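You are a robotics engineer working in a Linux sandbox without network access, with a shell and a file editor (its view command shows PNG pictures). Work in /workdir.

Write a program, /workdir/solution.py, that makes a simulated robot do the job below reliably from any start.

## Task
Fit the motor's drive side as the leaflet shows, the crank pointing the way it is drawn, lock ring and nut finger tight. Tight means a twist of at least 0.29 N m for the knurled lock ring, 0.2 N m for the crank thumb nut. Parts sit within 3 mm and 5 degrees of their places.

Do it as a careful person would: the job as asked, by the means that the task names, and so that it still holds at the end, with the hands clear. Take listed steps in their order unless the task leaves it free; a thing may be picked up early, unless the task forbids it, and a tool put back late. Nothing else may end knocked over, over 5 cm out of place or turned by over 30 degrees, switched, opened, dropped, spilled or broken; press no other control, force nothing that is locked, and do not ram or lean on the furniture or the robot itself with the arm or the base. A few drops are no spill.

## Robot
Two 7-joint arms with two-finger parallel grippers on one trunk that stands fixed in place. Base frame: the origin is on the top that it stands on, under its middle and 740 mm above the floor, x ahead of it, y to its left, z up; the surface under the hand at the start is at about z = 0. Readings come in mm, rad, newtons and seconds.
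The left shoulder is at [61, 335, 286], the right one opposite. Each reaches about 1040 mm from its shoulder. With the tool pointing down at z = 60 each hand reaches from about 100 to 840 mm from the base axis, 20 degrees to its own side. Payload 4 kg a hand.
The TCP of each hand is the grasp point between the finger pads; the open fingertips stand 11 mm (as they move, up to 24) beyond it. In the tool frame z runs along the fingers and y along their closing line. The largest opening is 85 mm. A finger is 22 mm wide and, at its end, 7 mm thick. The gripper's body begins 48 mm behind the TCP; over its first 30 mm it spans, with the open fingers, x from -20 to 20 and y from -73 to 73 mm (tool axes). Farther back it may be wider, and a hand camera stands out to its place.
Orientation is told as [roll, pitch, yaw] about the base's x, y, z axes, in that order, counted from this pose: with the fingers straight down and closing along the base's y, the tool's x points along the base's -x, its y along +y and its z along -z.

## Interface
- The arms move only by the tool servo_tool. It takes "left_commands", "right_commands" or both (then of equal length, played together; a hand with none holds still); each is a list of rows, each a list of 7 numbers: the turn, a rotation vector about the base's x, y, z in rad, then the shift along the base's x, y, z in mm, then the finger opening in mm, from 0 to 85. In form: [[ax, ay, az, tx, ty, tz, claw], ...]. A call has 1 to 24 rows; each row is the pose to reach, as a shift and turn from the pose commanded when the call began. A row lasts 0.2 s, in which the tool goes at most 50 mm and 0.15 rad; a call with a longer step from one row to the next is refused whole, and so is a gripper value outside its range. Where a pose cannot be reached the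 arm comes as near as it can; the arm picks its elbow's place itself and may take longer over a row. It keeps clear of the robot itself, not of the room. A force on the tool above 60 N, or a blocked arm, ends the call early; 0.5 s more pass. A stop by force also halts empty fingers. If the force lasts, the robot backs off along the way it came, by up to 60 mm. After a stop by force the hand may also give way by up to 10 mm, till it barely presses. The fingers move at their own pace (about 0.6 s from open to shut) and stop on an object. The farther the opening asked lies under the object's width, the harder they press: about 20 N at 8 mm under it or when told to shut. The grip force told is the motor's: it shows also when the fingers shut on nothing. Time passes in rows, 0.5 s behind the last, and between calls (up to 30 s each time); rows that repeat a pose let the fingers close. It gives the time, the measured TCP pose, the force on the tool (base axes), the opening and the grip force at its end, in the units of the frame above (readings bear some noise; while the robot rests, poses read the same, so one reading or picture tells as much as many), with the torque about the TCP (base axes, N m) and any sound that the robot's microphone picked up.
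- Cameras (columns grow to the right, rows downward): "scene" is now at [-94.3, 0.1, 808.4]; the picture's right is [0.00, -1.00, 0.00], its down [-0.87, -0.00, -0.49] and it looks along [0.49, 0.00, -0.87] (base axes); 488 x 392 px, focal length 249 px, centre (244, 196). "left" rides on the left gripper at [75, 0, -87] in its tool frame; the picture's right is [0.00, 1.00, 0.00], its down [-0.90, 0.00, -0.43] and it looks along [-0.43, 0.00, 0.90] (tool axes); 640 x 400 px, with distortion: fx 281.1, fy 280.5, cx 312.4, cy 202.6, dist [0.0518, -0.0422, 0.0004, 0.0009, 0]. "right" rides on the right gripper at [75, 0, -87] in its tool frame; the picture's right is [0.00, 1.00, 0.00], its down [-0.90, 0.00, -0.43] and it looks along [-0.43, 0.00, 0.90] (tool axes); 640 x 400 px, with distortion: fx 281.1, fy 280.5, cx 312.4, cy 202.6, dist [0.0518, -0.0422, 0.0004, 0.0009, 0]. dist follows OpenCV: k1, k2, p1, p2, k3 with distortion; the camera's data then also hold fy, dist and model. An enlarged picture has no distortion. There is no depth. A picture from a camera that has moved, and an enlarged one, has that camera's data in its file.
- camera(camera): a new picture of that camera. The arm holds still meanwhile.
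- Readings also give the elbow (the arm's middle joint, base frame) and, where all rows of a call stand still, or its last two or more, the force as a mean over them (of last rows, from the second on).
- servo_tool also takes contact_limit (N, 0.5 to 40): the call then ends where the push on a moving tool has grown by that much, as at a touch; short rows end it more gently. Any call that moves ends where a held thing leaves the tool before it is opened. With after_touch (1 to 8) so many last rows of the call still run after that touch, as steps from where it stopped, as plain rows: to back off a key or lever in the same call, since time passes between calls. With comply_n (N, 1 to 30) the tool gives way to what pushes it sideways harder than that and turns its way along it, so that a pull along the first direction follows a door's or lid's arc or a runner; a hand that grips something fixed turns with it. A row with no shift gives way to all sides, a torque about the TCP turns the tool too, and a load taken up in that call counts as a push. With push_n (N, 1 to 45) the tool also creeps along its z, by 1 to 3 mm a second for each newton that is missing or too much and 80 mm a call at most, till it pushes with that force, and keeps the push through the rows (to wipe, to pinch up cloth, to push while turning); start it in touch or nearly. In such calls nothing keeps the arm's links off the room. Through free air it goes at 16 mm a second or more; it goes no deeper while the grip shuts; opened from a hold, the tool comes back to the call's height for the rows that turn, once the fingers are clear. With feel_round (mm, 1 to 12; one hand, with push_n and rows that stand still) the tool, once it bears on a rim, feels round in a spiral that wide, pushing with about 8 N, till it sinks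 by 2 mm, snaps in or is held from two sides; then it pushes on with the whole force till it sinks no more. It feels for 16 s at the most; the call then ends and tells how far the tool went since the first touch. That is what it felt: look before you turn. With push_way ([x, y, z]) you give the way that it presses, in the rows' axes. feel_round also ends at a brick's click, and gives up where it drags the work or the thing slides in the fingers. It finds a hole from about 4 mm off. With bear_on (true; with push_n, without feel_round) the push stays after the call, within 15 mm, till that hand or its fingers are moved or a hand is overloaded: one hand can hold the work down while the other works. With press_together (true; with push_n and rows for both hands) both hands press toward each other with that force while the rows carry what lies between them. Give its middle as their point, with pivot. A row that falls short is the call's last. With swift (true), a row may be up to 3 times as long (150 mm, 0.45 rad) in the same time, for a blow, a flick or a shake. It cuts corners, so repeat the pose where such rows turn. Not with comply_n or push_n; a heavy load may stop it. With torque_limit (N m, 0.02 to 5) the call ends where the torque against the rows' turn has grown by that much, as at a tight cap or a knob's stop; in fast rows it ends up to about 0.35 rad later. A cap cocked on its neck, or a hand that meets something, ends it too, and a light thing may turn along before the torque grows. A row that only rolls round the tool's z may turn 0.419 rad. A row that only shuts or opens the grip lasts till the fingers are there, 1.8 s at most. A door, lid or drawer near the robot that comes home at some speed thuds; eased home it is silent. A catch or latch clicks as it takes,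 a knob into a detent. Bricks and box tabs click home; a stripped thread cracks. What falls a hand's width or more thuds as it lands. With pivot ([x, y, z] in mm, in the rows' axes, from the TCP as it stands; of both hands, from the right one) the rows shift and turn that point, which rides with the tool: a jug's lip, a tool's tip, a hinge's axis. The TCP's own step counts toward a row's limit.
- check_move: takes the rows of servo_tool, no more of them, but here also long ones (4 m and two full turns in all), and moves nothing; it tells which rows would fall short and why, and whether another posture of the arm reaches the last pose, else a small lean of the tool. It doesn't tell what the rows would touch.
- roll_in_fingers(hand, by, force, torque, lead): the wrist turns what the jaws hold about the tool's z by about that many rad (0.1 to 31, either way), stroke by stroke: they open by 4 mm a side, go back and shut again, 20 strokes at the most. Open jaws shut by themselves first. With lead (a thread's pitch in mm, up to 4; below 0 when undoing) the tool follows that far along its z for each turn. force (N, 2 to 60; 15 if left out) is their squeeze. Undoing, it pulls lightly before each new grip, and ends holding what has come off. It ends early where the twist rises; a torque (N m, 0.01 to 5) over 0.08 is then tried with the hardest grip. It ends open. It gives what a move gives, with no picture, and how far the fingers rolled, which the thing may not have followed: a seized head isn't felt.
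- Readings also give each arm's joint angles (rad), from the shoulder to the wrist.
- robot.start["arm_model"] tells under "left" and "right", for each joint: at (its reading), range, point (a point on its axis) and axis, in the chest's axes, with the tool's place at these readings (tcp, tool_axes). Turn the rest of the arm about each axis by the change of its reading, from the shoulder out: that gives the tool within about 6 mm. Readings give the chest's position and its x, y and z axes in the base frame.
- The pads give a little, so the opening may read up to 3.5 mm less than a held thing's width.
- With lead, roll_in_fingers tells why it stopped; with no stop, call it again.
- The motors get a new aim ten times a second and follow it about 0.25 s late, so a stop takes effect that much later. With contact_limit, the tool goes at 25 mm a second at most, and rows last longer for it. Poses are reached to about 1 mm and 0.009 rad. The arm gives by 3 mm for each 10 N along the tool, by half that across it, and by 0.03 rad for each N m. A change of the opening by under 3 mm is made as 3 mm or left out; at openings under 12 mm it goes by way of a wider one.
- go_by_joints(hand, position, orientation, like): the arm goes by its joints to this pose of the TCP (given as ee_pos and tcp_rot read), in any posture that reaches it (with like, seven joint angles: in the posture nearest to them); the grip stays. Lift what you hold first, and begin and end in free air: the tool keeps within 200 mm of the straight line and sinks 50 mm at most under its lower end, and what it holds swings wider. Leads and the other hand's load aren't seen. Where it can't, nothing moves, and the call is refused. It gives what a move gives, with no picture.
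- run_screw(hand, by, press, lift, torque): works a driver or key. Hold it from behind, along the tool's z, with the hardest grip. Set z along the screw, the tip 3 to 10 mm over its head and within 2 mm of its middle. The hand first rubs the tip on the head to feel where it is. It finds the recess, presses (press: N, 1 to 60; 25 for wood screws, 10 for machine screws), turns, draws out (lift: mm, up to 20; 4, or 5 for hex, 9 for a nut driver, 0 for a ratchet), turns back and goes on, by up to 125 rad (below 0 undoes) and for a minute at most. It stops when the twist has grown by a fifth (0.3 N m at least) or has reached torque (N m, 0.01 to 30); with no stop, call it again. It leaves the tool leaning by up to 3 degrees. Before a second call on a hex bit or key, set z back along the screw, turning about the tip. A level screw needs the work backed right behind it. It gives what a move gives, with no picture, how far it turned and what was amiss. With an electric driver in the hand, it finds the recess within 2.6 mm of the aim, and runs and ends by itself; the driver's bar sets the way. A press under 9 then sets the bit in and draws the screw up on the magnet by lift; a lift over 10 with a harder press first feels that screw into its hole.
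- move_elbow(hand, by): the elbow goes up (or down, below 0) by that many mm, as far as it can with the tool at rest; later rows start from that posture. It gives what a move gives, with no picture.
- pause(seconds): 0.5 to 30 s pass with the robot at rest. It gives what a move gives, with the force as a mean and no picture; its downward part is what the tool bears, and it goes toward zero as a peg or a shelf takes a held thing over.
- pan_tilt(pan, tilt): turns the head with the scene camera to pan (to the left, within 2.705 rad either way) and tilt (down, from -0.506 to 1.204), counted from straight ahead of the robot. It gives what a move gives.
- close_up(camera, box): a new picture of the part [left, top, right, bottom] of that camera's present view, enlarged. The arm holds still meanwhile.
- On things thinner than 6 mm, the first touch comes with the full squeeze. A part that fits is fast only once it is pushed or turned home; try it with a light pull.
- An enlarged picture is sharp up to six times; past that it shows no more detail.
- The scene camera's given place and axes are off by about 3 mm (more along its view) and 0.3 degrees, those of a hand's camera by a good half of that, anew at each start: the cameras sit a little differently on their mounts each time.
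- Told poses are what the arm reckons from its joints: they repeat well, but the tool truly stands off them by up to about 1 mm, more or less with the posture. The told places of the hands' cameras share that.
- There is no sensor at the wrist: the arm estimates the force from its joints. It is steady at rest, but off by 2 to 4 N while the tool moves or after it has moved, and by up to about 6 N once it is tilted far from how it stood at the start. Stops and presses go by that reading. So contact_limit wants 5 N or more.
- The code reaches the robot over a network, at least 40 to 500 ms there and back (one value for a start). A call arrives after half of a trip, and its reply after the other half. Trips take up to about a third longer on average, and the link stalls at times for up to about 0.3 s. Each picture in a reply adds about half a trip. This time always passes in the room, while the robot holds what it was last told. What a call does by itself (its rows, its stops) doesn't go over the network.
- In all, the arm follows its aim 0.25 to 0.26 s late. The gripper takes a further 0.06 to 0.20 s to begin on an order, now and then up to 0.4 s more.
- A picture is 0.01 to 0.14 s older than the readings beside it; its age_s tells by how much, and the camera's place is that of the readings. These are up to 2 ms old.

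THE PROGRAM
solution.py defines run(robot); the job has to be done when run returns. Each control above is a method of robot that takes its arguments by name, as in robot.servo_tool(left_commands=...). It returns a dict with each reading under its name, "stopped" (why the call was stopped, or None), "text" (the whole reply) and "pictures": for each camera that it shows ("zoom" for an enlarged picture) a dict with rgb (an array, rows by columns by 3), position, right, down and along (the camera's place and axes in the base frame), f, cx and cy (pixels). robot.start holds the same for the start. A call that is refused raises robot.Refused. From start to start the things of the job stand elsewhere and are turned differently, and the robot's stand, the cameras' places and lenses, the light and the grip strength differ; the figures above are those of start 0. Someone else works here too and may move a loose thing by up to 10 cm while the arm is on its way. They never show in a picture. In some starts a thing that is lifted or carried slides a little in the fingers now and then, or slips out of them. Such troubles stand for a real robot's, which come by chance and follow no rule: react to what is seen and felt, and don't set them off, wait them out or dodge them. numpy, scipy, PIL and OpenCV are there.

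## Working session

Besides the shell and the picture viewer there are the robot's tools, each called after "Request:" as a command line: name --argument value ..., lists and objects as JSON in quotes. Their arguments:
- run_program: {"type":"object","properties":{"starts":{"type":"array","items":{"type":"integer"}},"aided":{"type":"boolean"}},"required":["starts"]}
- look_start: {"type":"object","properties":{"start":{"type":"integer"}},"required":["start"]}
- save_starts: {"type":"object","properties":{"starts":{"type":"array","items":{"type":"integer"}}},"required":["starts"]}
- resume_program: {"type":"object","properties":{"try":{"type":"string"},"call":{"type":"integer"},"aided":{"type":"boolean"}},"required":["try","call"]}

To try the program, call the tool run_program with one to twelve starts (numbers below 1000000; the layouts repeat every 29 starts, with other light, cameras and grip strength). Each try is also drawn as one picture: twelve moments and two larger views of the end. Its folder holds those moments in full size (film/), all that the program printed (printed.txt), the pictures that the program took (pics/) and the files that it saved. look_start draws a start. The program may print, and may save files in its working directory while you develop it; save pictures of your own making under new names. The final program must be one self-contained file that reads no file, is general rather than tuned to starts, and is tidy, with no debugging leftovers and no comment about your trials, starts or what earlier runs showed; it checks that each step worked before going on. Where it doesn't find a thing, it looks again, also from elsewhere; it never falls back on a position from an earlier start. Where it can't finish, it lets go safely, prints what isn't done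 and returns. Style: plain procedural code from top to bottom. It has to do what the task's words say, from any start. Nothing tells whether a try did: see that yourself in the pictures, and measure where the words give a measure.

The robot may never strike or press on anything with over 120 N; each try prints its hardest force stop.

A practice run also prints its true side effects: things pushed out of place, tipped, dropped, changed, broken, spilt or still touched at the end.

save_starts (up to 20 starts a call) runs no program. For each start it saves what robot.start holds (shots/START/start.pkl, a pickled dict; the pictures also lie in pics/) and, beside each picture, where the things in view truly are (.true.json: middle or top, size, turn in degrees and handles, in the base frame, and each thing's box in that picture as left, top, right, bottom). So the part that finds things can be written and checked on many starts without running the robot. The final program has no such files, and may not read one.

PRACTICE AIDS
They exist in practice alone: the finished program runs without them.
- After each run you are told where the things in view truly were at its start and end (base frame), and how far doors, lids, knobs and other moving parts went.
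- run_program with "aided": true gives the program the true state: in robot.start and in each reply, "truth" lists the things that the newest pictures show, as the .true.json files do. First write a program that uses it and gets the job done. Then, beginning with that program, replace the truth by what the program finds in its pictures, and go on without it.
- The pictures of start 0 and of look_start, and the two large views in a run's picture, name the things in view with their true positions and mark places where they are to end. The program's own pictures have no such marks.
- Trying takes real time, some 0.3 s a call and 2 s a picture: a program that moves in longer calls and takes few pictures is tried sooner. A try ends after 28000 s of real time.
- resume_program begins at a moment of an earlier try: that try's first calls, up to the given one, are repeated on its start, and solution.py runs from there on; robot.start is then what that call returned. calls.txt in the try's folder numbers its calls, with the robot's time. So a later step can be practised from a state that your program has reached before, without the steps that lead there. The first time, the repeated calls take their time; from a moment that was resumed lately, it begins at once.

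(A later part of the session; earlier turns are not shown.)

Request:
run_program --starts '[3,11,13,9,2,6,8,14,15,17,18,19]' --aided true

```text
start 3: the program ran to its end; ended at 53 s after 42 calls; force stops 0; side effects: none; picture: runs/043_start3/film.png
truly, at the start (base frame, mm): dust seal middle [207.0, 568.0, 5.0], turned -169.0 degrees; chainring spacer middle [286.0, 146.0, 14.0], turned 134.0 degrees; dished chainring middle [415.0, 425.0, 21.0], turned -78.0 degrees; chain guard middle [430.0, -119.0, 20.0], turned 145.0 degrees; short crank middle [275.0, 351.0, 18.0], turned -90.0 degrees; knurled lock ring middle [152.0, 110.0, 6.0], turned 27.0 degrees; crank thumb nut middle [220.0, 326.0, 7.0], turned -13.0 degrees; cradled motor middle [405.0, 194.0, 113.0], turned -90.0 degrees; drive kit board middle [375.0, 190.0, 5.0], turned -90.0 degrees; motor leaflet middle [632.0, 445.0, 133.0], turned -91.0 degrees
truly, at the end (base frame, mm): dust seal middle [207.0, 568.0, 5.0], turned -169.0 degrees; chainring spacer middle [286.0, 146.0, 14.0], turned 134.0 degrees; dished chainring middle [415.0, 425.0, 21.0], turned -78.0 degrees; chain guard middle [430.0, -119.0, 20.0], turned 145.0 degrees; spindle bush middle [143.0, -164.0, 5.0], turned 132.0 degrees; short crank middle [275.0, 351.0, 18.0], turned -90.0 degrees; knurled lock ring middle [152.0, 110.0, 6.0], turned 27.0 degrees; crank thumb nut middle [220.0, 326.0, 7.0], turned -13.0 degrees; motor leaflet middle [632.0, 445.0, 133.0], turned -91.0 degrees; cradled motor middle [405.0, 194.0, 113.0], turned -90.0 degrees
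Trying again, as the right arm was stopped: stopped in row 3 (right hand): the arm was blocked (upper arm on something outside); the commanded pose is now the measured one
Trying again, as the right arm was stopped: stopped in row 2 (right hand): the arm was blocked (upper arm on something outside); the commanded pose is now the measured one
Stopped, as the right arm was stopped: stopped in row 2 (right hand): the arm was blocked (upper arm on something outside); the commanded pose is now the measured one. Not done: seal, spacer, chainring, guard, lock ring, bush, crank, nut.
The right hand is not out of the way, as the right arm was stopped: stopped in row 2 (right hand): the arm was blocked (upper arm on something outside); the commanded pose is now the measured one.
END fitted 0 t 53 real 74 cpu 4

start 11: the program ran to its end; ended at 960 s after 349 calls; force stops 0; side effects: none; picture: runs/043_start11/film.png
truly, at the start (base frame, mm): dust seal middle [258.0, 314.0, 10.0], turned 139.0 degrees; chainring spacer middle [224.0, -81.0, 14.0], turned -104.0 degrees; dished chainring middle [365.0, 175.0, 21.0], turned -78.0 degrees; chain guard middle [431.0, -359.0, 20.0], turned 27.0 degrees; spindle bush middle [216.0, -349.0, 14.0], turned -32.0 degrees; short crank middle [117.0, 145.0, 14.0], turned 165.0 degrees; knurled lock ring middle [172.0, -271.0, 11.0], turned -95.0 degrees; crank thumb nut middle [97.0, -158.0, 7.0], turned -161.0 degrees; cradled motor middle [355.0, -55.0, 113.0], turned -90.0 degrees; motor leaflet middle [579.0, 145.0, 133.0], turned -90.0 degrees; drive kit board middle [325.0, -60.0, 5.0], turned -90.0 degrees
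truly, at the end (base frame, mm): dust seal middle [355.0, -85.0, 131.0], turned -7.0 degrees; chainring spacer middle [355.0, -85.0, 140.0], turned -105.0 degrees; dished chainring middle [355.0, -85.0, 143.0], turned -90.0 degrees; chain guard middle [355.0, -85.0, 154.0], turned 89.0 degrees; spindle bush middle [355.0, -85.0, 182.0], turned 41.0 degrees; short crank middle [355.0, -159.0, 196.0], turned -90.0 degrees; knurled lock ring middle [355.0, -85.0, 171.0], turned 168.0 degrees; crank thumb nut middle [355.0, -85.0, 212.0], turned 134.0 degrees; motor leaflet middle [579.0, 145.0, 133.0], turned -90.0 degrees
Trying again, as the fingers did not get the seal
Trying again, as the right arm was stopped: stopped in row 14 (right hand): the held thing left the tool; the commanded pose is now the measured one
The drive side is fitted and tight.
END fitted 8 t 960 real 1916 cpu 57

start 13: the program ran to its end; ended at 643 s after 301 calls; force stops 0; side effects: none; picture: runs/043_start13/film.png
truly, at the start (base frame, mm): dust seal middle [229.0, 338.0, 10.0], turned 92.0 degrees; chainring spacer middle [251.0, -140.0, 14.0], turned -113.0 degrees; dished chainring middle [431.0, 303.0, 21.0], turned 90.0 degrees; chain guard middle [432.0, -257.0, 20.0], turned -90.0 degrees; spindle bush middle [237.0, -338.0, 12.0], turned -88.0 degrees; short crank middle [226.0, 177.0, 17.0], turned -146.0 degrees; knurled lock ring middle [232.0, -223.0, 12.0], turned -91.0 degrees; crank thumb nut middle [233.0, -47.0, 12.0], turned -135.0 degrees; cradled motor middle [405.0, -5.0, 113.0], turned -90.0 degrees; motor leaflet middle [625.0, 260.0, 133.0], turned -90.0 degrees; drive kit board middle [375.0, -10.0, 5.0], turned -90.0 degrees
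truly, at the end (base frame, mm): dust seal middle [405.0, -35.0, 131.0], turned -159.0 degrees; chainring spacer middle [405.0, -35.0, 140.0], turned -112.0 degrees; dished chainring middle [405.0, -35.0, 143.0], turned 90.0 degrees; chain guard middle [405.0, -35.0, 154.0], turned -30.0 degrees; spindle bush middle [236.0, -337.0, 11.0], turned -88.0 degrees; short crank middle [226.0, 177.0, 17.0], turned -146.0 degrees; knurled lock ring middle [405.0, -35.0, 171.0], turned 179.0 degrees; crank thumb nut middle [232.0, -47.0, 11.0], turned -137.0 degrees; motor leaflet middle [625.0, 260.0, 133.0], turned -90.0 degrees; cradled motor middle [405.0, -5.0, 113.0], turned -90.0 degrees
Trying again, as the left arm was stopped: stopped in row 4 (left hand): the held thing left the tool; the commanded pose is now the measured one
Trying again, as the seal slipped out
Trying again, as the left arm was stopped: stopped in row 4 (left hand): the held thing left the tool; the commanded pose is now the measured one
Trying again, as the right arm was stopped: stopped in row 3 (right hand): the held thing left the tool; the commanded pose is now the measured one
Trying again, as no way leads there
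Trying again, as no way leads there
Trying again, as no way leads there
Trying again, as no way leads there
Trying again, as no way leads there
Trying again, as no way leads there
Trying again, as no way leads there
Trying again, as no way leads there
Trying again, as no way leads there
Stopped, as the bush is not in its seat. Not done: bush, crank, nut.
END fitted 5 t 643 real 1248 cpu 104

start 9: the program ran to its end; ended at 492 s after 258 calls; force stops 0; side effects: none; picture: runs/043_start9/film.png
truly, at the start (base frame, mm): dust seal middle [177.0, 342.0, 14.0], turned 2.0 degrees; chainring spacer middle [118.0, -22.0, 9.0], turned 113.0 degrees; dished chainring middle [315.0, 325.0, 21.0], turned -78.0 degrees; chain guard middle [343.0, -177.0, 20.0], turned 79.0 degrees; spindle bush middle [185.0, -172.0, 14.0], turned -74.0 degrees; short crank middle [175.0, 127.0, 18.0], turned -94.0 degrees; knurled lock ring middle [188.0, -109.0, 15.0], turned 76.0 degrees; crank thumb nut middle [94.0, -114.0, 7.0], turned -158.0 degrees; cradled motor middle [305.0, 94.0, 113.0], turned -90.0 degrees; motor leaflet middle [528.0, 354.0, 133.0], turned -89.0 degrees; drive kit board middle [275.0, 90.0, 5.0], turned -90.0 degrees
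truly, at the end (base frame, mm): dust seal middle [305.0, 65.0, 131.0], turned -130.0 degrees; chainring spacer middle [306.0, 65.0, 140.0], turned -21.0 degrees; dished chainring middle [305.0, 65.0, 143.0], turned -90.0 degrees; chain guard middle [305.0, 65.0, 154.0], turned 150.0 degrees; spindle bush middle [305.0, 65.0, 182.0], turned -74.0 degrees; short crank middle [175.0, 127.0, 18.0], turned -95.0 degrees; knurled lock ring middle [305.0, 65.0, 171.0], turned 58.0 degrees; crank thumb nut middle [94.0, -114.0, 7.0], turned -158.0 degrees; motor leaflet middle [528.0, 354.0, 133.0], turned -89.0 degrees; cradled motor middle [305.0, 94.0, 113.0], turned -90.0 degrees
Trying again, as the lock ring is not where it was
Trying again, as no way leads there
Trying again, as no way leads there
Trying again, as no way leads there
Trying again, as no way leads there
Trying again, as no way leads there
Trying again, as no way leads there
Trying again, as no way leads there
Trying again, as no way leads there
Trying again, as no way leads there
Stopped, as the crank is not in its seat. Not done: crank, nut.
END fitted 6 t 492 real 914 cpu 55

start 2: the program ran to its end; ended at 948 s after 383 calls; force stops 0; side effects: none; picture: runs/043_start2/film.png
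truly, at the start (base frame, mm): dust seal middle [183.0, 223.0, 5.0], turned -58.0 degrees; chainring spacer middle [286.0, -86.0, 14.0], turned 113.0 degrees; dished chainring middle [415.0, 225.0, 21.0], turned -78.0 degrees; chain guard middle [415.0, -245.0, 20.0], turned -107.0 degrees; spindle bush middle [246.0, -292.0, 14.0], turned 16.0 degrees; short crank middle [212.0, 51.0, 9.0], turned -90.0 degrees; knurled lock ring middle [179.0, -220.0, 6.0], turned -82.0 degrees; crank thumb nut middle [204.0, -133.0, 7.0], turned 105.0 degrees; cradled motor middle [405.0, -5.0, 113.0], turned -90.0 degrees; drive kit board middle [375.0, -10.0, 5.0], turned -90.0 degrees; motor leaflet middle [630.0, 259.0, 133.0], turned -90.0 degrees
truly, at the end (base frame, mm): dust seal middle [404.0, -35.0, 131.0], turned -23.0 degrees; chainring spacer middle [405.0, -35.0, 140.0], turned 113.0 degrees; dished chainring middle [405.0, -35.0, 143.0], turned -91.0 degrees; chain guard middle [405.0, -35.0, 154.0], turned -90.0 degrees; spindle bush middle [405.0, -35.0, 182.0], turned -75.0 degrees; short crank middle [404.0, -109.0, 196.0], turned -90.0 degrees; knurled lock ring middle [405.0, -35.0, 171.0], turned 178.0 degrees; crank thumb nut middle [405.0, -35.0, 212.0], turned 42.0 degrees; motor leaflet middle [630.0, 259.0, 133.0], turned -90.0 degrees; cradled motor middle [405.0, -5.0, 113.0], turned -90.0 degrees
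Trying again, as the seal slipped out
Trying again, as the spacer is not where it was
Trying again, as the crank is not to be seen in the fingers
The drive side is fitted and tight.
END fitted 8 t 948 real 1889 cpu 68

start 6: the program ran to its end; ended at 316 s after 196 calls; force stops 0; side effects: none; picture: runs/043_start6/film.png
truly, at the start (base frame, mm): dust seal middle [247.0, 340.0, 11.0], turned -48.0 degrees; chainring spacer middle [230.0, -126.0, 11.0], turned -177.0 degrees; dished chainring middle [415.0, 225.0, 21.0], turned -78.0 degrees; chain guard middle [492.0, -249.0, 20.0], turned -70.0 degrees; spindle bush middle [279.0, -375.0, 11.0], turned 24.0 degrees; short crank middle [275.0, 151.0, 18.0], turned -90.0 degrees; knurled lock ring middle [300.0, -190.0, 15.0], turned 100.0 degrees; crank thumb nut middle [234.0, 29.0, 12.0], turned -71.0 degrees; cradled motor middle [405.0, -6.0, 113.0], turned -90.0 degrees; motor leaflet middle [627.0, 262.0, 133.0], turned -89.0 degrees; drive kit board middle [375.0, -10.0, 5.0], turned -90.0 degrees
truly, at the end (base frame, mm): dust seal middle [405.0, -35.0, 136.0], turned -10.0 degrees; chainring spacer middle [229.0, -126.0, 11.0], turned -177.0 degrees; dished chainring middle [415.0, 225.0, 21.0], turned -78.0 degrees; chain guard middle [492.0, -249.0, 20.0], turned -70.0 degrees; spindle bush middle [279.0, -375.0, 11.0], turned 24.0 degrees; short crank middle [275.0, 151.0, 18.0], turned -90.0 degrees; knurled lock ring middle [300.0, -190.0, 15.0], turned 100.0 degrees; crank thumb nut middle [234.0, 29.0, 12.0], turned -70.0 degrees; motor leaflet middle [627.0, 262.0, 133.0], turned -89.0 degrees; cradled motor middle [405.0, -6.0, 113.0], turned -90.0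 degrees
Trying again, as the fingers did not get the seal
Trying again, as the fingers did not get the seal
Trying again, as the fingers did not get the seal
Trying again, as the fingers did not get the seal
Trying again, as the fingers did not get the seal
Trying again, as the fingers did not get the seal
Trying again, as the fingers did not get the seal
Trying again, as the left arm was stopped: stopped in row 15 (left hand): the held thing left the tool; the commanded pose is now the measured one
Stopped, as the seal is not in its seat. Not done: seal, spacer, chainring, guard, lock ring, bush, crank, nut.
END fitted 0 t 316 real 477 cpu 46

start 8: the program ran to its end; ended at 1078 s after 338 calls; force stops 0; side effects: none; picture: runs/043_start8/film.png
truly, at the start (base frame, mm): dust seal middle [266.0, 359.0, 11.0], turned 97.0 degrees; chainring spacer middle [102.0, -60.0, 5.0], turned -61.0 degrees; dished chainring middle [415.0, 225.0, 21.0], turned -78.0 degrees; chain guard middle [498.0, -284.0, 20.0], turned -178.0 degrees; spindle bush middle [142.0, -290.0, 5.0], turned -17.0 degrees; short crank middle [275.0, 151.0, 18.0], turned -90.0 degrees; knurled lock ring middle [223.0, -60.0, 11.0], turned 120.0 degrees; crank thumb nut middle [221.0, 102.0, 7.0], turned 115.0 degrees; cradled motor middle [405.0, -6.0, 113.0], turned -90.0 degrees; drive kit board middle [375.0, -10.0, 5.0], turned -90.0 degrees
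truly, at the end (base frame, mm): dust seal middle [405.0, -35.0, 131.0], turned -159.0 degrees; chainring spacer middle [405.0, -35.0, 140.0], turned -63.0 degrees; dished chainring middle [405.0, -35.0, 143.0], turned -91.0 degrees; chain guard middle [405.0, -35.0, 154.0], turned -151.0 degrees; spindle bush middle [405.0, -35.0, 182.0], turned 28.0 degrees; short crank middle [406.0, -109.0, 196.0], turned -90.0 degrees; knurled lock ring middle [405.0, -35.0, 171.0], turned 123.0 degrees; crank thumb nut middle [405.0, -35.0, 212.0], turned 48.0 degrees; motor leaflet middle [630.0, 246.0, 133.0], turned -91.0 degrees; cradled motor middle [405.0, -6.0, 113.0], turned -91.0 degrees
Trying again, as the seal slipped out
The drive side is fitted and tight.
END fitted 8 t 1078 real 2143 cpu 48

start 14: the program ran to its end; ended at 982 s after 311 calls; force stops 0; side effects: none; picture: runs/043_start14/film.png
truly, at the start (base frame, mm): dust seal middle [276.0, 310.0, 14.0], turned -100.0 degrees; chainring spacer middle [132.0, -81.0, 5.0], turned 32.0 degrees; dished chainring middle [423.0, 274.0, 21.0], turned -95.0 degrees; chain guard middle [419.0, -293.0, 20.0], turned -166.0 degrees; spindle bush middle [246.0, -355.0, 14.0], turned -14.0 degrees; short crank middle [142.0, 182.0, 9.0], turned 111.0 degrees; knurled lock ring middle [280.0, -225.0, 15.0], turned 90.0 degrees; crank thumb nut middle [297.0, 58.0, 16.0], turned -159.0 degrees; cradled motor middle [405.0, -5.0, 113.0], turned -90.0 degrees; motor leaflet middle [625.0, 260.0, 133.0], turned -90.0 degrees; drive kit board middle [375.0, -10.0, 5.0], turned -90.0 degrees
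truly, at the end (base frame, mm): dust seal middle [405.0, -35.0, 131.0], turned 172.0 degrees; dished chainring middle [404.0, -35.0, 143.0], turned -91.0 degrees; chain guard middle [404.0, -35.0, 154.0], turned -151.0 degrees; spindle bush middle [405.0, -35.0, 182.0], turned -103.0 degrees; short crank middle [405.0, -109.0, 196.0], turned -90.0 degrees; knurled lock ring middle [405.0, -35.0, 171.0], turned 67.0 degrees; crank thumb nut middle [405.0, -35.0, 212.0], turned 130.0 degrees; motor leaflet middle [625.0, 260.0, 133.0], turned -90.0 degrees; cradled motor middle [405.0, -5.0, 113.0], turned -90.0 degrees
The drive side is fitted and tight.
END fitted 8 t 982 real 1904 cpu 46

start 15: the program ran to its end; ended at 1189 s after 373 calls; force stops 0; side effects: none; picture: runs/043_start15/film.png
truly, at the start (base frame, mm): dust seal middle [266.0, 441.0, 14.0], turned -126.0 degrees; chainring spacer middle [238.0, -94.0, 13.0], turned -85.0 degrees; dished chainring middle [415.0, 325.0, 21.0], turned -78.0 degrees; chain guard middle [407.0, -209.0, 20.0], turned 75.0 degrees; spindle bush middle [151.0, -261.0, 5.0], turned 66.0 degrees; short crank middle [248.0, 243.0, 18.0], turned 117.0 degrees; knurled lock ring middle [183.0, 43.0, 6.0], turned 120.0 degrees; crank thumb nut middle [174.0, -65.0, 7.0], turned 31.0 degrees; cradled motor middle [405.0, 95.0, 113.0], turned -90.0 degrees; drive kit board middle [375.0, 90.0, 5.0], turned -90.0 degrees; motor leaflet middle [627.0, 364.0, 133.0], turned -91.0 degrees
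truly, at the end (base frame, mm): dust seal middle [405.0, 65.0, 131.0], turned 112.0 degrees; chainring spacer middle [405.0, 64.0, 140.0], turned -100.0 degrees; dished chainring middle [405.0, 65.0, 143.0], turned -91.0 degrees; chain guard middle [405.0, 65.0, 154.0], turned 89.0 degrees; short crank middle [404.0, -9.0, 196.0], turned -90.0 degrees; knurled lock ring middle [405.0, 65.0, 171.0], turned 97.0 degrees; crank thumb nut middle [405.0, 65.0, 212.0], turned -32.0 degrees; motor leaflet middle [627.0, 364.0, 133.0], turned -91.0 degrees; cradled motor middle [405.0, 94.0, 113.0], turned -91.0 degrees
Trying again, as the left arm was stopped: stopped in row 4 (left hand): the held thing left the tool; the commanded pose is now the measured one
The drive side is fitted and tight.
END fitted 8 t 1189 real 2259 cpu 62

start 17: the program ran to its end; ended at 105 s after 65 calls; force stops 1, the hardest at 60 N; side effects: none; picture: runs/043_start17/film.png
truly, at the start (base frame, mm): dust seal middle [100.0, 202.0, 5.0], turned -89.0 degrees; chainring spacer middle [199.0, -94.0, 14.0], turned -38.0 degrees; dished chainring middle [365.0, 175.0, 21.0], turned -78.0 degrees; chain guard middle [412.0, -364.0, 20.0], turned 17.0 degrees; spindle bush middle [271.0, -308.0, 14.0], turned 108.0 degrees; short crank middle [225.0, 101.0, 18.0], turned -90.0 degrees; knurled lock ring middle [178.0, -262.0, 11.0], turned 90.0 degrees; crank thumb nut middle [149.0, 135.0, 7.0], turned 168.0 degrees; cradled motor middle [355.0, -55.0, 113.0], turned -90.0 degrees; motor leaflet middle [576.0, 203.0, 133.0], turned -90.0 degrees; drive kit board middle [325.0, -60.0, 5.0], turned -90.0 degrees
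truly, at the end (base frame, mm): dust seal middle [237.0, 47.0, 29.0], turned 78.0 degrees; chainring spacer middle [199.0, -94.0, 14.0], turned -38.0 degrees; dished chainring middle [365.0, 175.0, 21.0], turned -78.0 degrees; chain guard middle [412.0, -364.0, 20.0], turned 17.0 degrees; spindle bush middle [271.0, -308.0, 14.0], turned 108.0 degrees; short crank middle [225.0, 101.0, 18.0], turned -90.0 degrees; knurled lock ring middle [178.0, -262.0, 11.0], turned 90.0 degrees; crank thumb nut middle [149.0, 135.0, 7.0], turned 168.0 degrees; motor leaflet middle [576.0, 203.0, 133.0], turned -90.0 degrees
Trying again, as the left arm was stopped: stopped in row 12 (left hand): the held thing left the tool; the commanded pose is now the measured one
Trying again, as no way leads there
Trying again, as no way leads there
Trying again, as no way leads there
Trying again, as no way leads there
Trying again, as no way leads there
Trying again, as no way leads there
Trying again, as no way leads there
Trying again, as no way leads there
Stopped, as the seal is not in its seat. Not done: seal, spacer, chainring, guard, lock ring, bush, crank, nut.
END fitted 0 t 104 real 201 cpu 35

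start 18: the program ran to its end; ended at 1314 s after 464 calls; force stops 0; side effects: none; picture: runs/043_start18/film.png
truly, at the start (base frame, mm): dust seal middle [242.0, 191.0, 14.0], turned 63.0 degrees; chainring spacer middle [176.0, -187.0, 5.0], turned 17.0 degrees; dished chainring middle [415.0, 175.0, 21.0], turned -78.0 degrees; chain guard middle [419.0, -369.0, 20.0], turned -82.0 degrees; spindle bush middle [242.0, -371.0, 14.0], turned 167.0 degrees; short crank middle [237.0, 38.0, 18.0], turned 66.0 degrees; knurled lock ring middle [230.0, -285.0, 12.0], turned -120.0 degrees; crank thumb nut middle [280.0, -136.0, 16.0], turned -61.0 degrees; motor leaflet middle [631.0, 204.0, 133.0], turned -91.0 degrees; cradled motor middle [405.0, -56.0, 113.0], turned -90.0 degrees; drive kit board middle [375.0, -60.0, 5.0], turned -90.0 degrees
truly, at the end (base frame, mm): dished chainring middle [405.0, -85.0, 143.0], turned -91.0 degrees; chain guard middle [405.0, -85.0, 154.0], turned -31.0 degrees; short crank middle [405.0, -159.0, 196.0], turned -90.0 degrees; knurled lock ring middle [405.0, -85.0, 171.0], turned 128.0 degrees; crank thumb nut middle [405.0, -85.0, 212.0], turned -166.0 degrees; motor leaflet middle [631.0, 204.0, 133.0], turned -91.0 degrees
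Trying again, as the seal slipped out
Trying again, as the crank is not where it was
Trying again, as the left arm was stopped: stopped in row 4 (left hand): the held thing left the tool; the commanded pose is now the measured one
Trying again, as the crank is not where it was
Trying again, as the fingers met something beside the nut
Trying again, as the fingers met something beside the nut
Trying again, as the fingers met something beside the nut
Trying again, as the fingers met something beside the nut
Trying again, as the fingers met something beside the nut
Trying again, as the fingers met something beside the nut
The drive side is fitted and tight.
END fitted 8 t 1314 real 2366 cpu 82

start 19: the program ran to its end; ended at 1141 s after 351 calls; force stops 0; side effects: none; picture: runs/043_start19/film.png
truly, at the start (base frame, mm): dust seal middle [184.0, 268.0, 5.0], turned 158.0 degrees; chainring spacer middle [167.0, -170.0, 5.0], turned 140.0 degrees; dished chainring middle [412.0, 254.0, 21.0], turned -178.0 degrees; chain guard middle [463.0, -328.0, 20.0], turned -15.0 degrees; spindle bush middle [331.0, -354.0, 14.0], turned 64.0 degrees; short crank middle [223.0, 158.0, 17.0], turned 10.0 degrees; knurled lock ring middle [165.0, -64.0, 6.0], turned -75.0 degrees; crank thumb nut middle [300.0, -71.0, 16.0], turned -103.0 degrees; cradled motor middle [405.0, -6.0, 113.0], turned -90.0 degrees; motor leaflet middle [625.0, 260.0, 133.0], turned -90.0 degrees; drive kit board middle [375.0, -10.0, 5.0], turned -90.0 degrees
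truly, at the end (base frame, mm): dished chainring middle [405.0, -35.0, 143.0], turned -151.0 degrees; chain guard middle [405.0, -35.0, 154.0], turned -31.0 degrees; short crank middle [405.0, -109.0, 196.0], turned -90.0 degrees; knurled lock ring middle [405.0, -35.0, 171.0], turned -96.0 degrees; crank thumb nut middle [405.0, -35.0, 212.0], turned -117.0 degrees; motor leaflet middle [625.0, 260.0, 133.0], turned -90.0 degrees; cradled motor middle [405.0, -5.0, 113.0], turned -90.0 degrees
Trying again, as the fingers did not get the seal
Trying again, as the seal is not where it was
The drive side is fitted and tight.
END fitted 8 t 1141 real 2095 cpu 64
```

```bash
cd /workdir; ls; wc -l src/*.py; cat mk.sh; cat nt.sh; cat sub.py
```

```text
__pycache__
body.py
cal.py
cal2.py
col.py
crank.pkl
dim.json
dv.py
e1.py
ed.py
he.pkl
he.py
last.sh
lib.py
m1.py
m2.py
m3.py
mk.sh
models.py
n1.py
n2.py
n3.py
n4.py
n5.py
n6.py
nt.sh
off.py
pics
q.py
resume_tail.py
rs.py
runs
sh.py
shots
solution.py
src
src_029
start0
sub.py
t1.py
t2.py
t3.py
t4.py
t5.py
tab.py
tl.py
v.py
w1.py
   33 src/debug.py
   28 src/s0_parts.py
  230 src/s1_base.py
   52 src/s2_pic.py
  168 src/s3_fit.py
   90 src/s3_shape.py
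  187 src/s4_plan.py
  196 src/s5_find.py
  450 src/s6_job.py
 1434 total
cd /workdir
cat src/s1_base.py src/s0_parts.py src/s2_pic.py src/s3_shape.py src/s3_fit.py src/s4_plan.py src/s5_find.py src/s6_job.py > body.py
if [ "$1" = final ]; then grep -v '^ *note(' body.py > solution.py; else cat body.py src/debug.py $1 > solution.py; fi
python3 -m py_compile solution.py && (python3 -m pyflakes solution.py 2>/dev/null; true)
# nt.sh run pattern [width]
R=$(ls -d runs/*$1|tail -1); grep -E "${2:-.}" $R/notes.txt | grep -v ' check ' | sed 's/kept=.*| true/| true/' | sed 's/stopped=stopped in row \([0-9]*\) ([a-z]* hand): the force on the tool changed by as muc[h]*/TOUCH/; s/ colour=True//' | cut -c1-${3:-200}
def sub(f,a,b,n=1):
    f='/workdir/src/'+f+'.py'; s=open(f).read(); assert s.count(a)>=1,(f,a); open(f,'w').write(s.replace(a,b) if n==0 else s.replace(a,b,n))
def func(f,name,new):
    import re
    f='/workdir/src/'+f+'.py'; s=open(f).read(); m=re.search(r'^def %s\(.*?(?=^def |^# ----|\Z)'%name,s,re.S|re.M); assert m,name
    open(f,'w').write(s[:m.start()]+(new.strip('\n')+'\n\n\n' if new else '')+s[m.end():])
```

```bash
cd /workdir; cat src/s1_base.py src/s0_parts.py
```

```text
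import cv2
import numpy as np
from scipy.spatial.transform import Rotation

HANDS = ("left", "right")
SIDE = {"left": 1, "right": -1}
OTHER = {"left": "right", "right": "left"}
DOWN = np.diag([-1.0, 1.0, -1.0, 1.0])
UPPER_ARM, FOREARM, WRIST = 421.0, 314.0, 310.0
FINGER_HALF = 11.0

now = {}


class Trouble(Exception):
    """A step that did not work."""


# ---------------------------------------------------------------- frames

def shift(x=0.0, y=0.0, z=0.0):
    frame = np.eye(4)
    frame[:3, 3] = x, y, z
    return frame


def turn(x=0.0, y=0.0, z=0.0):
    frame = np.eye(4)
    frame[:3, :3] = Rotation.from_rotvec([x, y, z]).as_matrix()
    return frame


def apply(frame, points):
    return np.asarray(points, float) @ frame[:3, :3].T + frame[:3, 3]


def turn_between(start, end):
    return Rotation.from_matrix(end[:3, :3] @ start[:3, :3].T).as_rotvec()


def swing_to(axis):
    """The shortest turn that takes the upright to this axis, as a rotation vector."""
    sine = np.hypot(axis[0], axis[1])
    return np.array([-axis[1], axis[0], 0.0]) * np.arctan2(sine, axis[2]) / max(sine, 1e-9)


def tilt_of(frame):
    return np.arccos(np.clip(abs(frame[2, 2]), 0, 1))


def yaw_of(frame):
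    level = turn(*-swing_to(frame[:3, 2])) @ frame
    return np.arctan2(level[1, 0], level[0, 0])


def gap(one, other):
    return np.linalg.norm(one[:3, 3] - other[:3, 3])


def angle_gap(one, other):
    return np.linalg.norm(turn_between(one, other))


def wrap(angle, period=2 * np.pi):
    return (angle + period / 2) % period - period / 2


# ---------------------------------------------------------------- the arms

def call(control, **arguments):
    try:
        reply = getattr(now["robot"], control)(**arguments)
    except now["robot"].Refused as refusal:
        raise Trouble("%s was refused: %s" % (control, refusal)) from None
    now.update(reply)
    return reply


def tool(hand):
    frame = shift(*now[hand + "_ee_pos"])
    frame[:3, :3] = Rotation.from_euler("xyz", now[hand + "_tcp_rot"]).as_matrix()
    return frame @ DOWN


def shoulder(hand):
    points = np.array(now["arm_model"][hand]["point"])
    return np.array([points[0, 0], points[0, 1], points[1, 2]]) + now["chest position"]


def tip_reach(opening):
    """How far the fingertips stand beyond the TCP."""
    return np.interp(opening, [10, 27, 40, 55, 70, 85], [24.2, 23.6, 22.4, 20.0, 16.1, 10.9])


def to_polar(hand, pose):
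    """Wrist radius and bearing about the shoulder, TCP height, wrist roll and the tool's lean."""
    out = apply(pose, [0, 0, -WRIST]) - shoulder(hand)
    bearing = np.arctan2(out[1], out[0])
    roll = wrap(yaw_of(pose @ DOWN) - bearing - np.pi)
    return np.array([np.hypot(out[0], out[1]), bearing, pose[2, 3], roll, *swing_to(-pose[:3, 2])[:2]])


def from_polar(hand, polar):
    radius, bearing, height, roll, lean_x, lean_y = polar
    pose = turn(lean_x, lean_y) @ turn(z=roll + bearing + np.pi) @ DOWN
    wrist = shoulder(hand)[:2] + radius * np.array([np.cos(bearing), np.sin(bearing)])
    pose[:3, 3] = *(wrist + WRIST * pose[:2, 2]), height
    return pose


def present_polar(hand):
    polar = to_polar(hand, tool(hand))
    by_joint = -SIDE[hand] * now[hand + "_joint angles"][6]
    polar[3] = by_joint + wrap(polar[3] - by_joint)
    return polar


def line(start, end, step=30.0):
    """Poses along the straight way between two poses, without the first."""
    way, spin = end[:3, 3] - start[:3, 3], turn_between(start, end)
    count = int(max(1, np.ceil(np.linalg.norm(way) / step), np.ceil(np.linalg.norm(spin) / 0.12)))
    poses = []
    for share in np.arange(1, count + 1) / count:
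        pose = turn(*spin * share) @ start
        pose[:3, 3] = start[:3, 3] + way * share
        poses.append(pose)
    return poses


def arc(hand, start, end, step=35.0):
    """Poses along a way round the shoulder, on which the wrist never winds past its stop."""
    marks = [from_polar(hand, start + (end - start) * share) for share in np.linspace(0, 1, 9)]
    length, spin = max(map(gap, marks, marks[1:])), max(map(angle_gap, marks, marks[1:]))
    count = int(max(1, np.ceil(8 * length / step), np.ceil(8 * spin / 0.13)))
    return [from_polar(hand, start + (end - start) * (k + 1) / count) for k in range(count)]


def rows_for(hand, poses):
    here, rows, last = tool(hand), [], np.zeros(3)
    for pose in poses:
        spin = turn_between(here, pose)
        last = spin if np.linalg.norm(spin - last) < np.pi else spin * (1 - 2 * np.pi / np.linalg.norm(spin))
        rows.append([*map(float, last), *map(float, pose[:3, 3] - here[:3, 3]), now["claw"][hand]])
    return rows


def in_reach(hand, poses):
    picks = np.unique(np.linspace(0, len(poses) - 1, 24).round().astype(int))
    try:
        reply = now["robot"].check_move(**{hand + "_commands": rows_for(hand, [poses[k] for k in picks])})
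    except now["robot"].Refused:
        return False
    note("check " + str([value for key, value in reply.items() if "fall short" in key])[:200]) if any("fall short" in key for key in reply) else 0
    return not any("fall short" in key for key in reply)


def servo(hand, poses, **options):
    """One call along these poses. Tells why it was stopped, if it was."""
    return call("servo_tool", **{hand + "_commands": rows_for(hand, poses)}, **options)["stopped"]


def wall_room(point):
    """How far a point lies from the wall at the bench's right end."""
    return SIDE_WALL - apply(np.linalg.inv(now["spindle"]), point)[0]


def follow(hand, poses):
    """Go along poses; near the wall in short stretches, between which an elbow that has wandered is raised."""
    first = True
    while poses:
        if wall_room(now[hand + "_elbow"]) < 190 and SIDE[hand] * elbow_aside(hand) > 20:
            call("move_elbow", hand=hand, by=60)
            note("elbow raised", elbow=now[hand + "_elbow"], aside=elbow_aside(hand))
        count = int(np.clip((wall_room(now[hand + "_elbow"]) - 100) / (30 if wall_room(shoulder(hand)) < 260 else 8), 4, 20))
        batch, poses = poses[:count], poses[count:]
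        stopped = servo(hand, batch if first else line(tool(hand), batch[0], 45.0)[:4] + batch[1:])
        if stopped:
            raise Trouble("the %s arm was stopped: %s" % (hand, stopped))
        if gap(tool(hand), batch[-1]) > 12:
            raise Trouble("the %s arm fell short" % hand)
        first = False


def move(hand, pose, step=30.0):
    follow(hand, line(tool(hand), pose, step))


def set_claw(hand, opening):
    now["claw"][hand] = float(opening)
    servo(hand, [tool(hand)])


def route(hand, pose, height):
    """Three legs of poses: up to a height, round to over a pose, and down to it."""
    start, end = present_polar(hand), to_polar(hand, pose)
    high_start, high_end = start.copy(), end.copy()
    high_start[2], high_end[2] = max(start[2], height), max(end[2], height)
    return [arc(hand, a, b) if np.abs(a - b).max() > 1e-6 else []
            for a, b in ((start, high_start), (high_start, high_end), (high_end, end))]


def upright_joints(hand, pose):
    """Joint angles near which the elbow stands straight over the line from shoulder to wrist."""
    radius, bearing, _, roll = to_polar(hand, pose)[:4]
    rise = apply(pose, [0, 0, -WRIST])[2] - shoulder(hand)[2]
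    span = np.hypot(radius, rise)
    bend = np.arccos(np.clip((span ** 2 - UPPER_ARM ** 2 - FOREARM ** 2) / (2 * UPPER_ARM * FOREARM), -1, 1))
    lift = np.arctan2(radius, rise) - np.arctan2(FOREARM * np.sin(bend), UPPER_ARM + FOREARM * np.cos(bend))
    return [-SIDE[hand] * bearing, lift, 0.0, bend, 0.0, np.pi - lift - bend, -SIDE[hand] * roll]


def elbow_aside(hand):
    bearing = to_polar(hand, tool(hand))[1]
    out = np.array(now[hand + "_elbow"]) - shoulder(hand)
    return out[1] * np.cos(bearing) - out[0] * np.sin(bearing)


def by_joints(hand, pose):
    try:
        call("go_by_joints", hand=hand, position=pose[:3, 3].tolist(),
             orientation=Rotation.from_matrix((pose @ DOWN)[:3, :3]).as_euler("xyz").tolist(),
             like=[float(angle) for angle in upright_joints(hand, pose)])
    except Trouble:
        call("move_elbow", hand=hand, by=100)


def raise_elbow(hand):
    """Bring an elbow that has wandered sideways back up, with the empty hand high."""
    if abs(elbow_aside(hand)) > 60:
        by_joints(hand, tool(hand))

BOARD_TOP, PLATE_TOP, HEX_TOP, THREAD_TOP, SHAFT_TOP, SQUARE_TOP, STUD_TOP = 9.0, 127.0, 163.0, 177.0, 187.0, 202.4, 216.0
LOOK_BACK, OVER_SPINDLE, LOWEST_OVER_STUD, SIDE_WALL = 120.0, 262.0, 170.0, 635.0
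SPOKED = ("chainring", "guard")
FINDING_ORDER = ("chainring", "guard", "seal", "lock ring", "nut", "bush", "crank", "spacer")
THREADS = {"lock ring": {"pitch": 1.0, "twist": 0.29}, "nut": {"pitch": 1.25, "twist": 0.2}}

# The parts in the leaflet's order, in mm. seat: the underside's height when fitted; entry: where its close fit begins.
# face, tint: radius and colour of the top face; tilt: how far a ring may tip over an edge, 0 for parts that have a heading.
# width, opening: of the fingers in and before the grip; tips, grip top: the heights between which they may hold it.
PARTS = {
    "seal": {"seat": 127.5, "entry": HEX_TOP, "radius": 26.0, "height": 9.0, "face": 23.7, "tint": (0.67, -0.32), "tilt": 0.4,
             "width": 24.0, "opening": 64.0, "tips": 0.8, "grip top": 9.0},
    "spacer": {"seat": 136.0, "entry": HEX_TOP, "radius": 26.0, "height": 9.0, "face": 23.7, "tint": (0.0, 0.0), "tilt": 0.4,
               "width": 52.0, "opening": 64.0, "tips": 0.8, "grip top": 9.0},
    "chainring": {"seat": 131.5, "entry": HEX_TOP - 13, "radius": 75.0, "height": 23.0, "face": 24.5, "tint": (-0.74, 0.62), "tilt": 0.0,
                  "width": 55.9, "opening": 66.0, "tips": 14.5, "grip top": 23.0},
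    "guard": {"seat": 143.0, "entry": HEX_TOP - 12, "radius": 82.0, "height": 22.0, "face": 24.5, "tint": (0.0, 0.0), "tilt": 0.0,
              "width": 55.9, "opening": 66.0, "tips": 14.5, "grip top": 22.0},
    "lock ring": {"seat": 165.5, "entry": THREAD_TOP, "radius": 23.5, "height": 11.0, "face": 19.5, "tint": (1.45, -0.11), "tilt": 0.4,
                  "width": 46.4, "opening": 59.0, "tips": 1.5, "grip top": 11.0},
    "bush": {"seat": 177.5, "entry": SHAFT_TOP, "radius": 14.0, "height": 9.0, "face": 11.7, "tint": (0.27, -0.95), "tilt": 0.6,
             "width": 28.0, "opening": 41.0, "tips": 0.8, "grip top": 9.0},
    "crank": {"seat": 186.8, "entry": SQUARE_TOP, "radius": 17.5, "length": 152.0, "height": 18.0, "face": 13.0, "tint": (0.0, 0.0), "tilt": 0.0,
              "width": 25.5, "opening": 42.0, "tips": 1.0, "grip top": 16.0},
    "nut": {"seat": 205.0, "entry": STUD_TOP, "radius": 13.5, "height": 14.0, "face": 9.0, "tint": (-0.74, 0.62), "tilt": 0.8,
            "width": 27.6, "opening": 40.0, "tips": 3.0, "grip top": 14.0},
}
```

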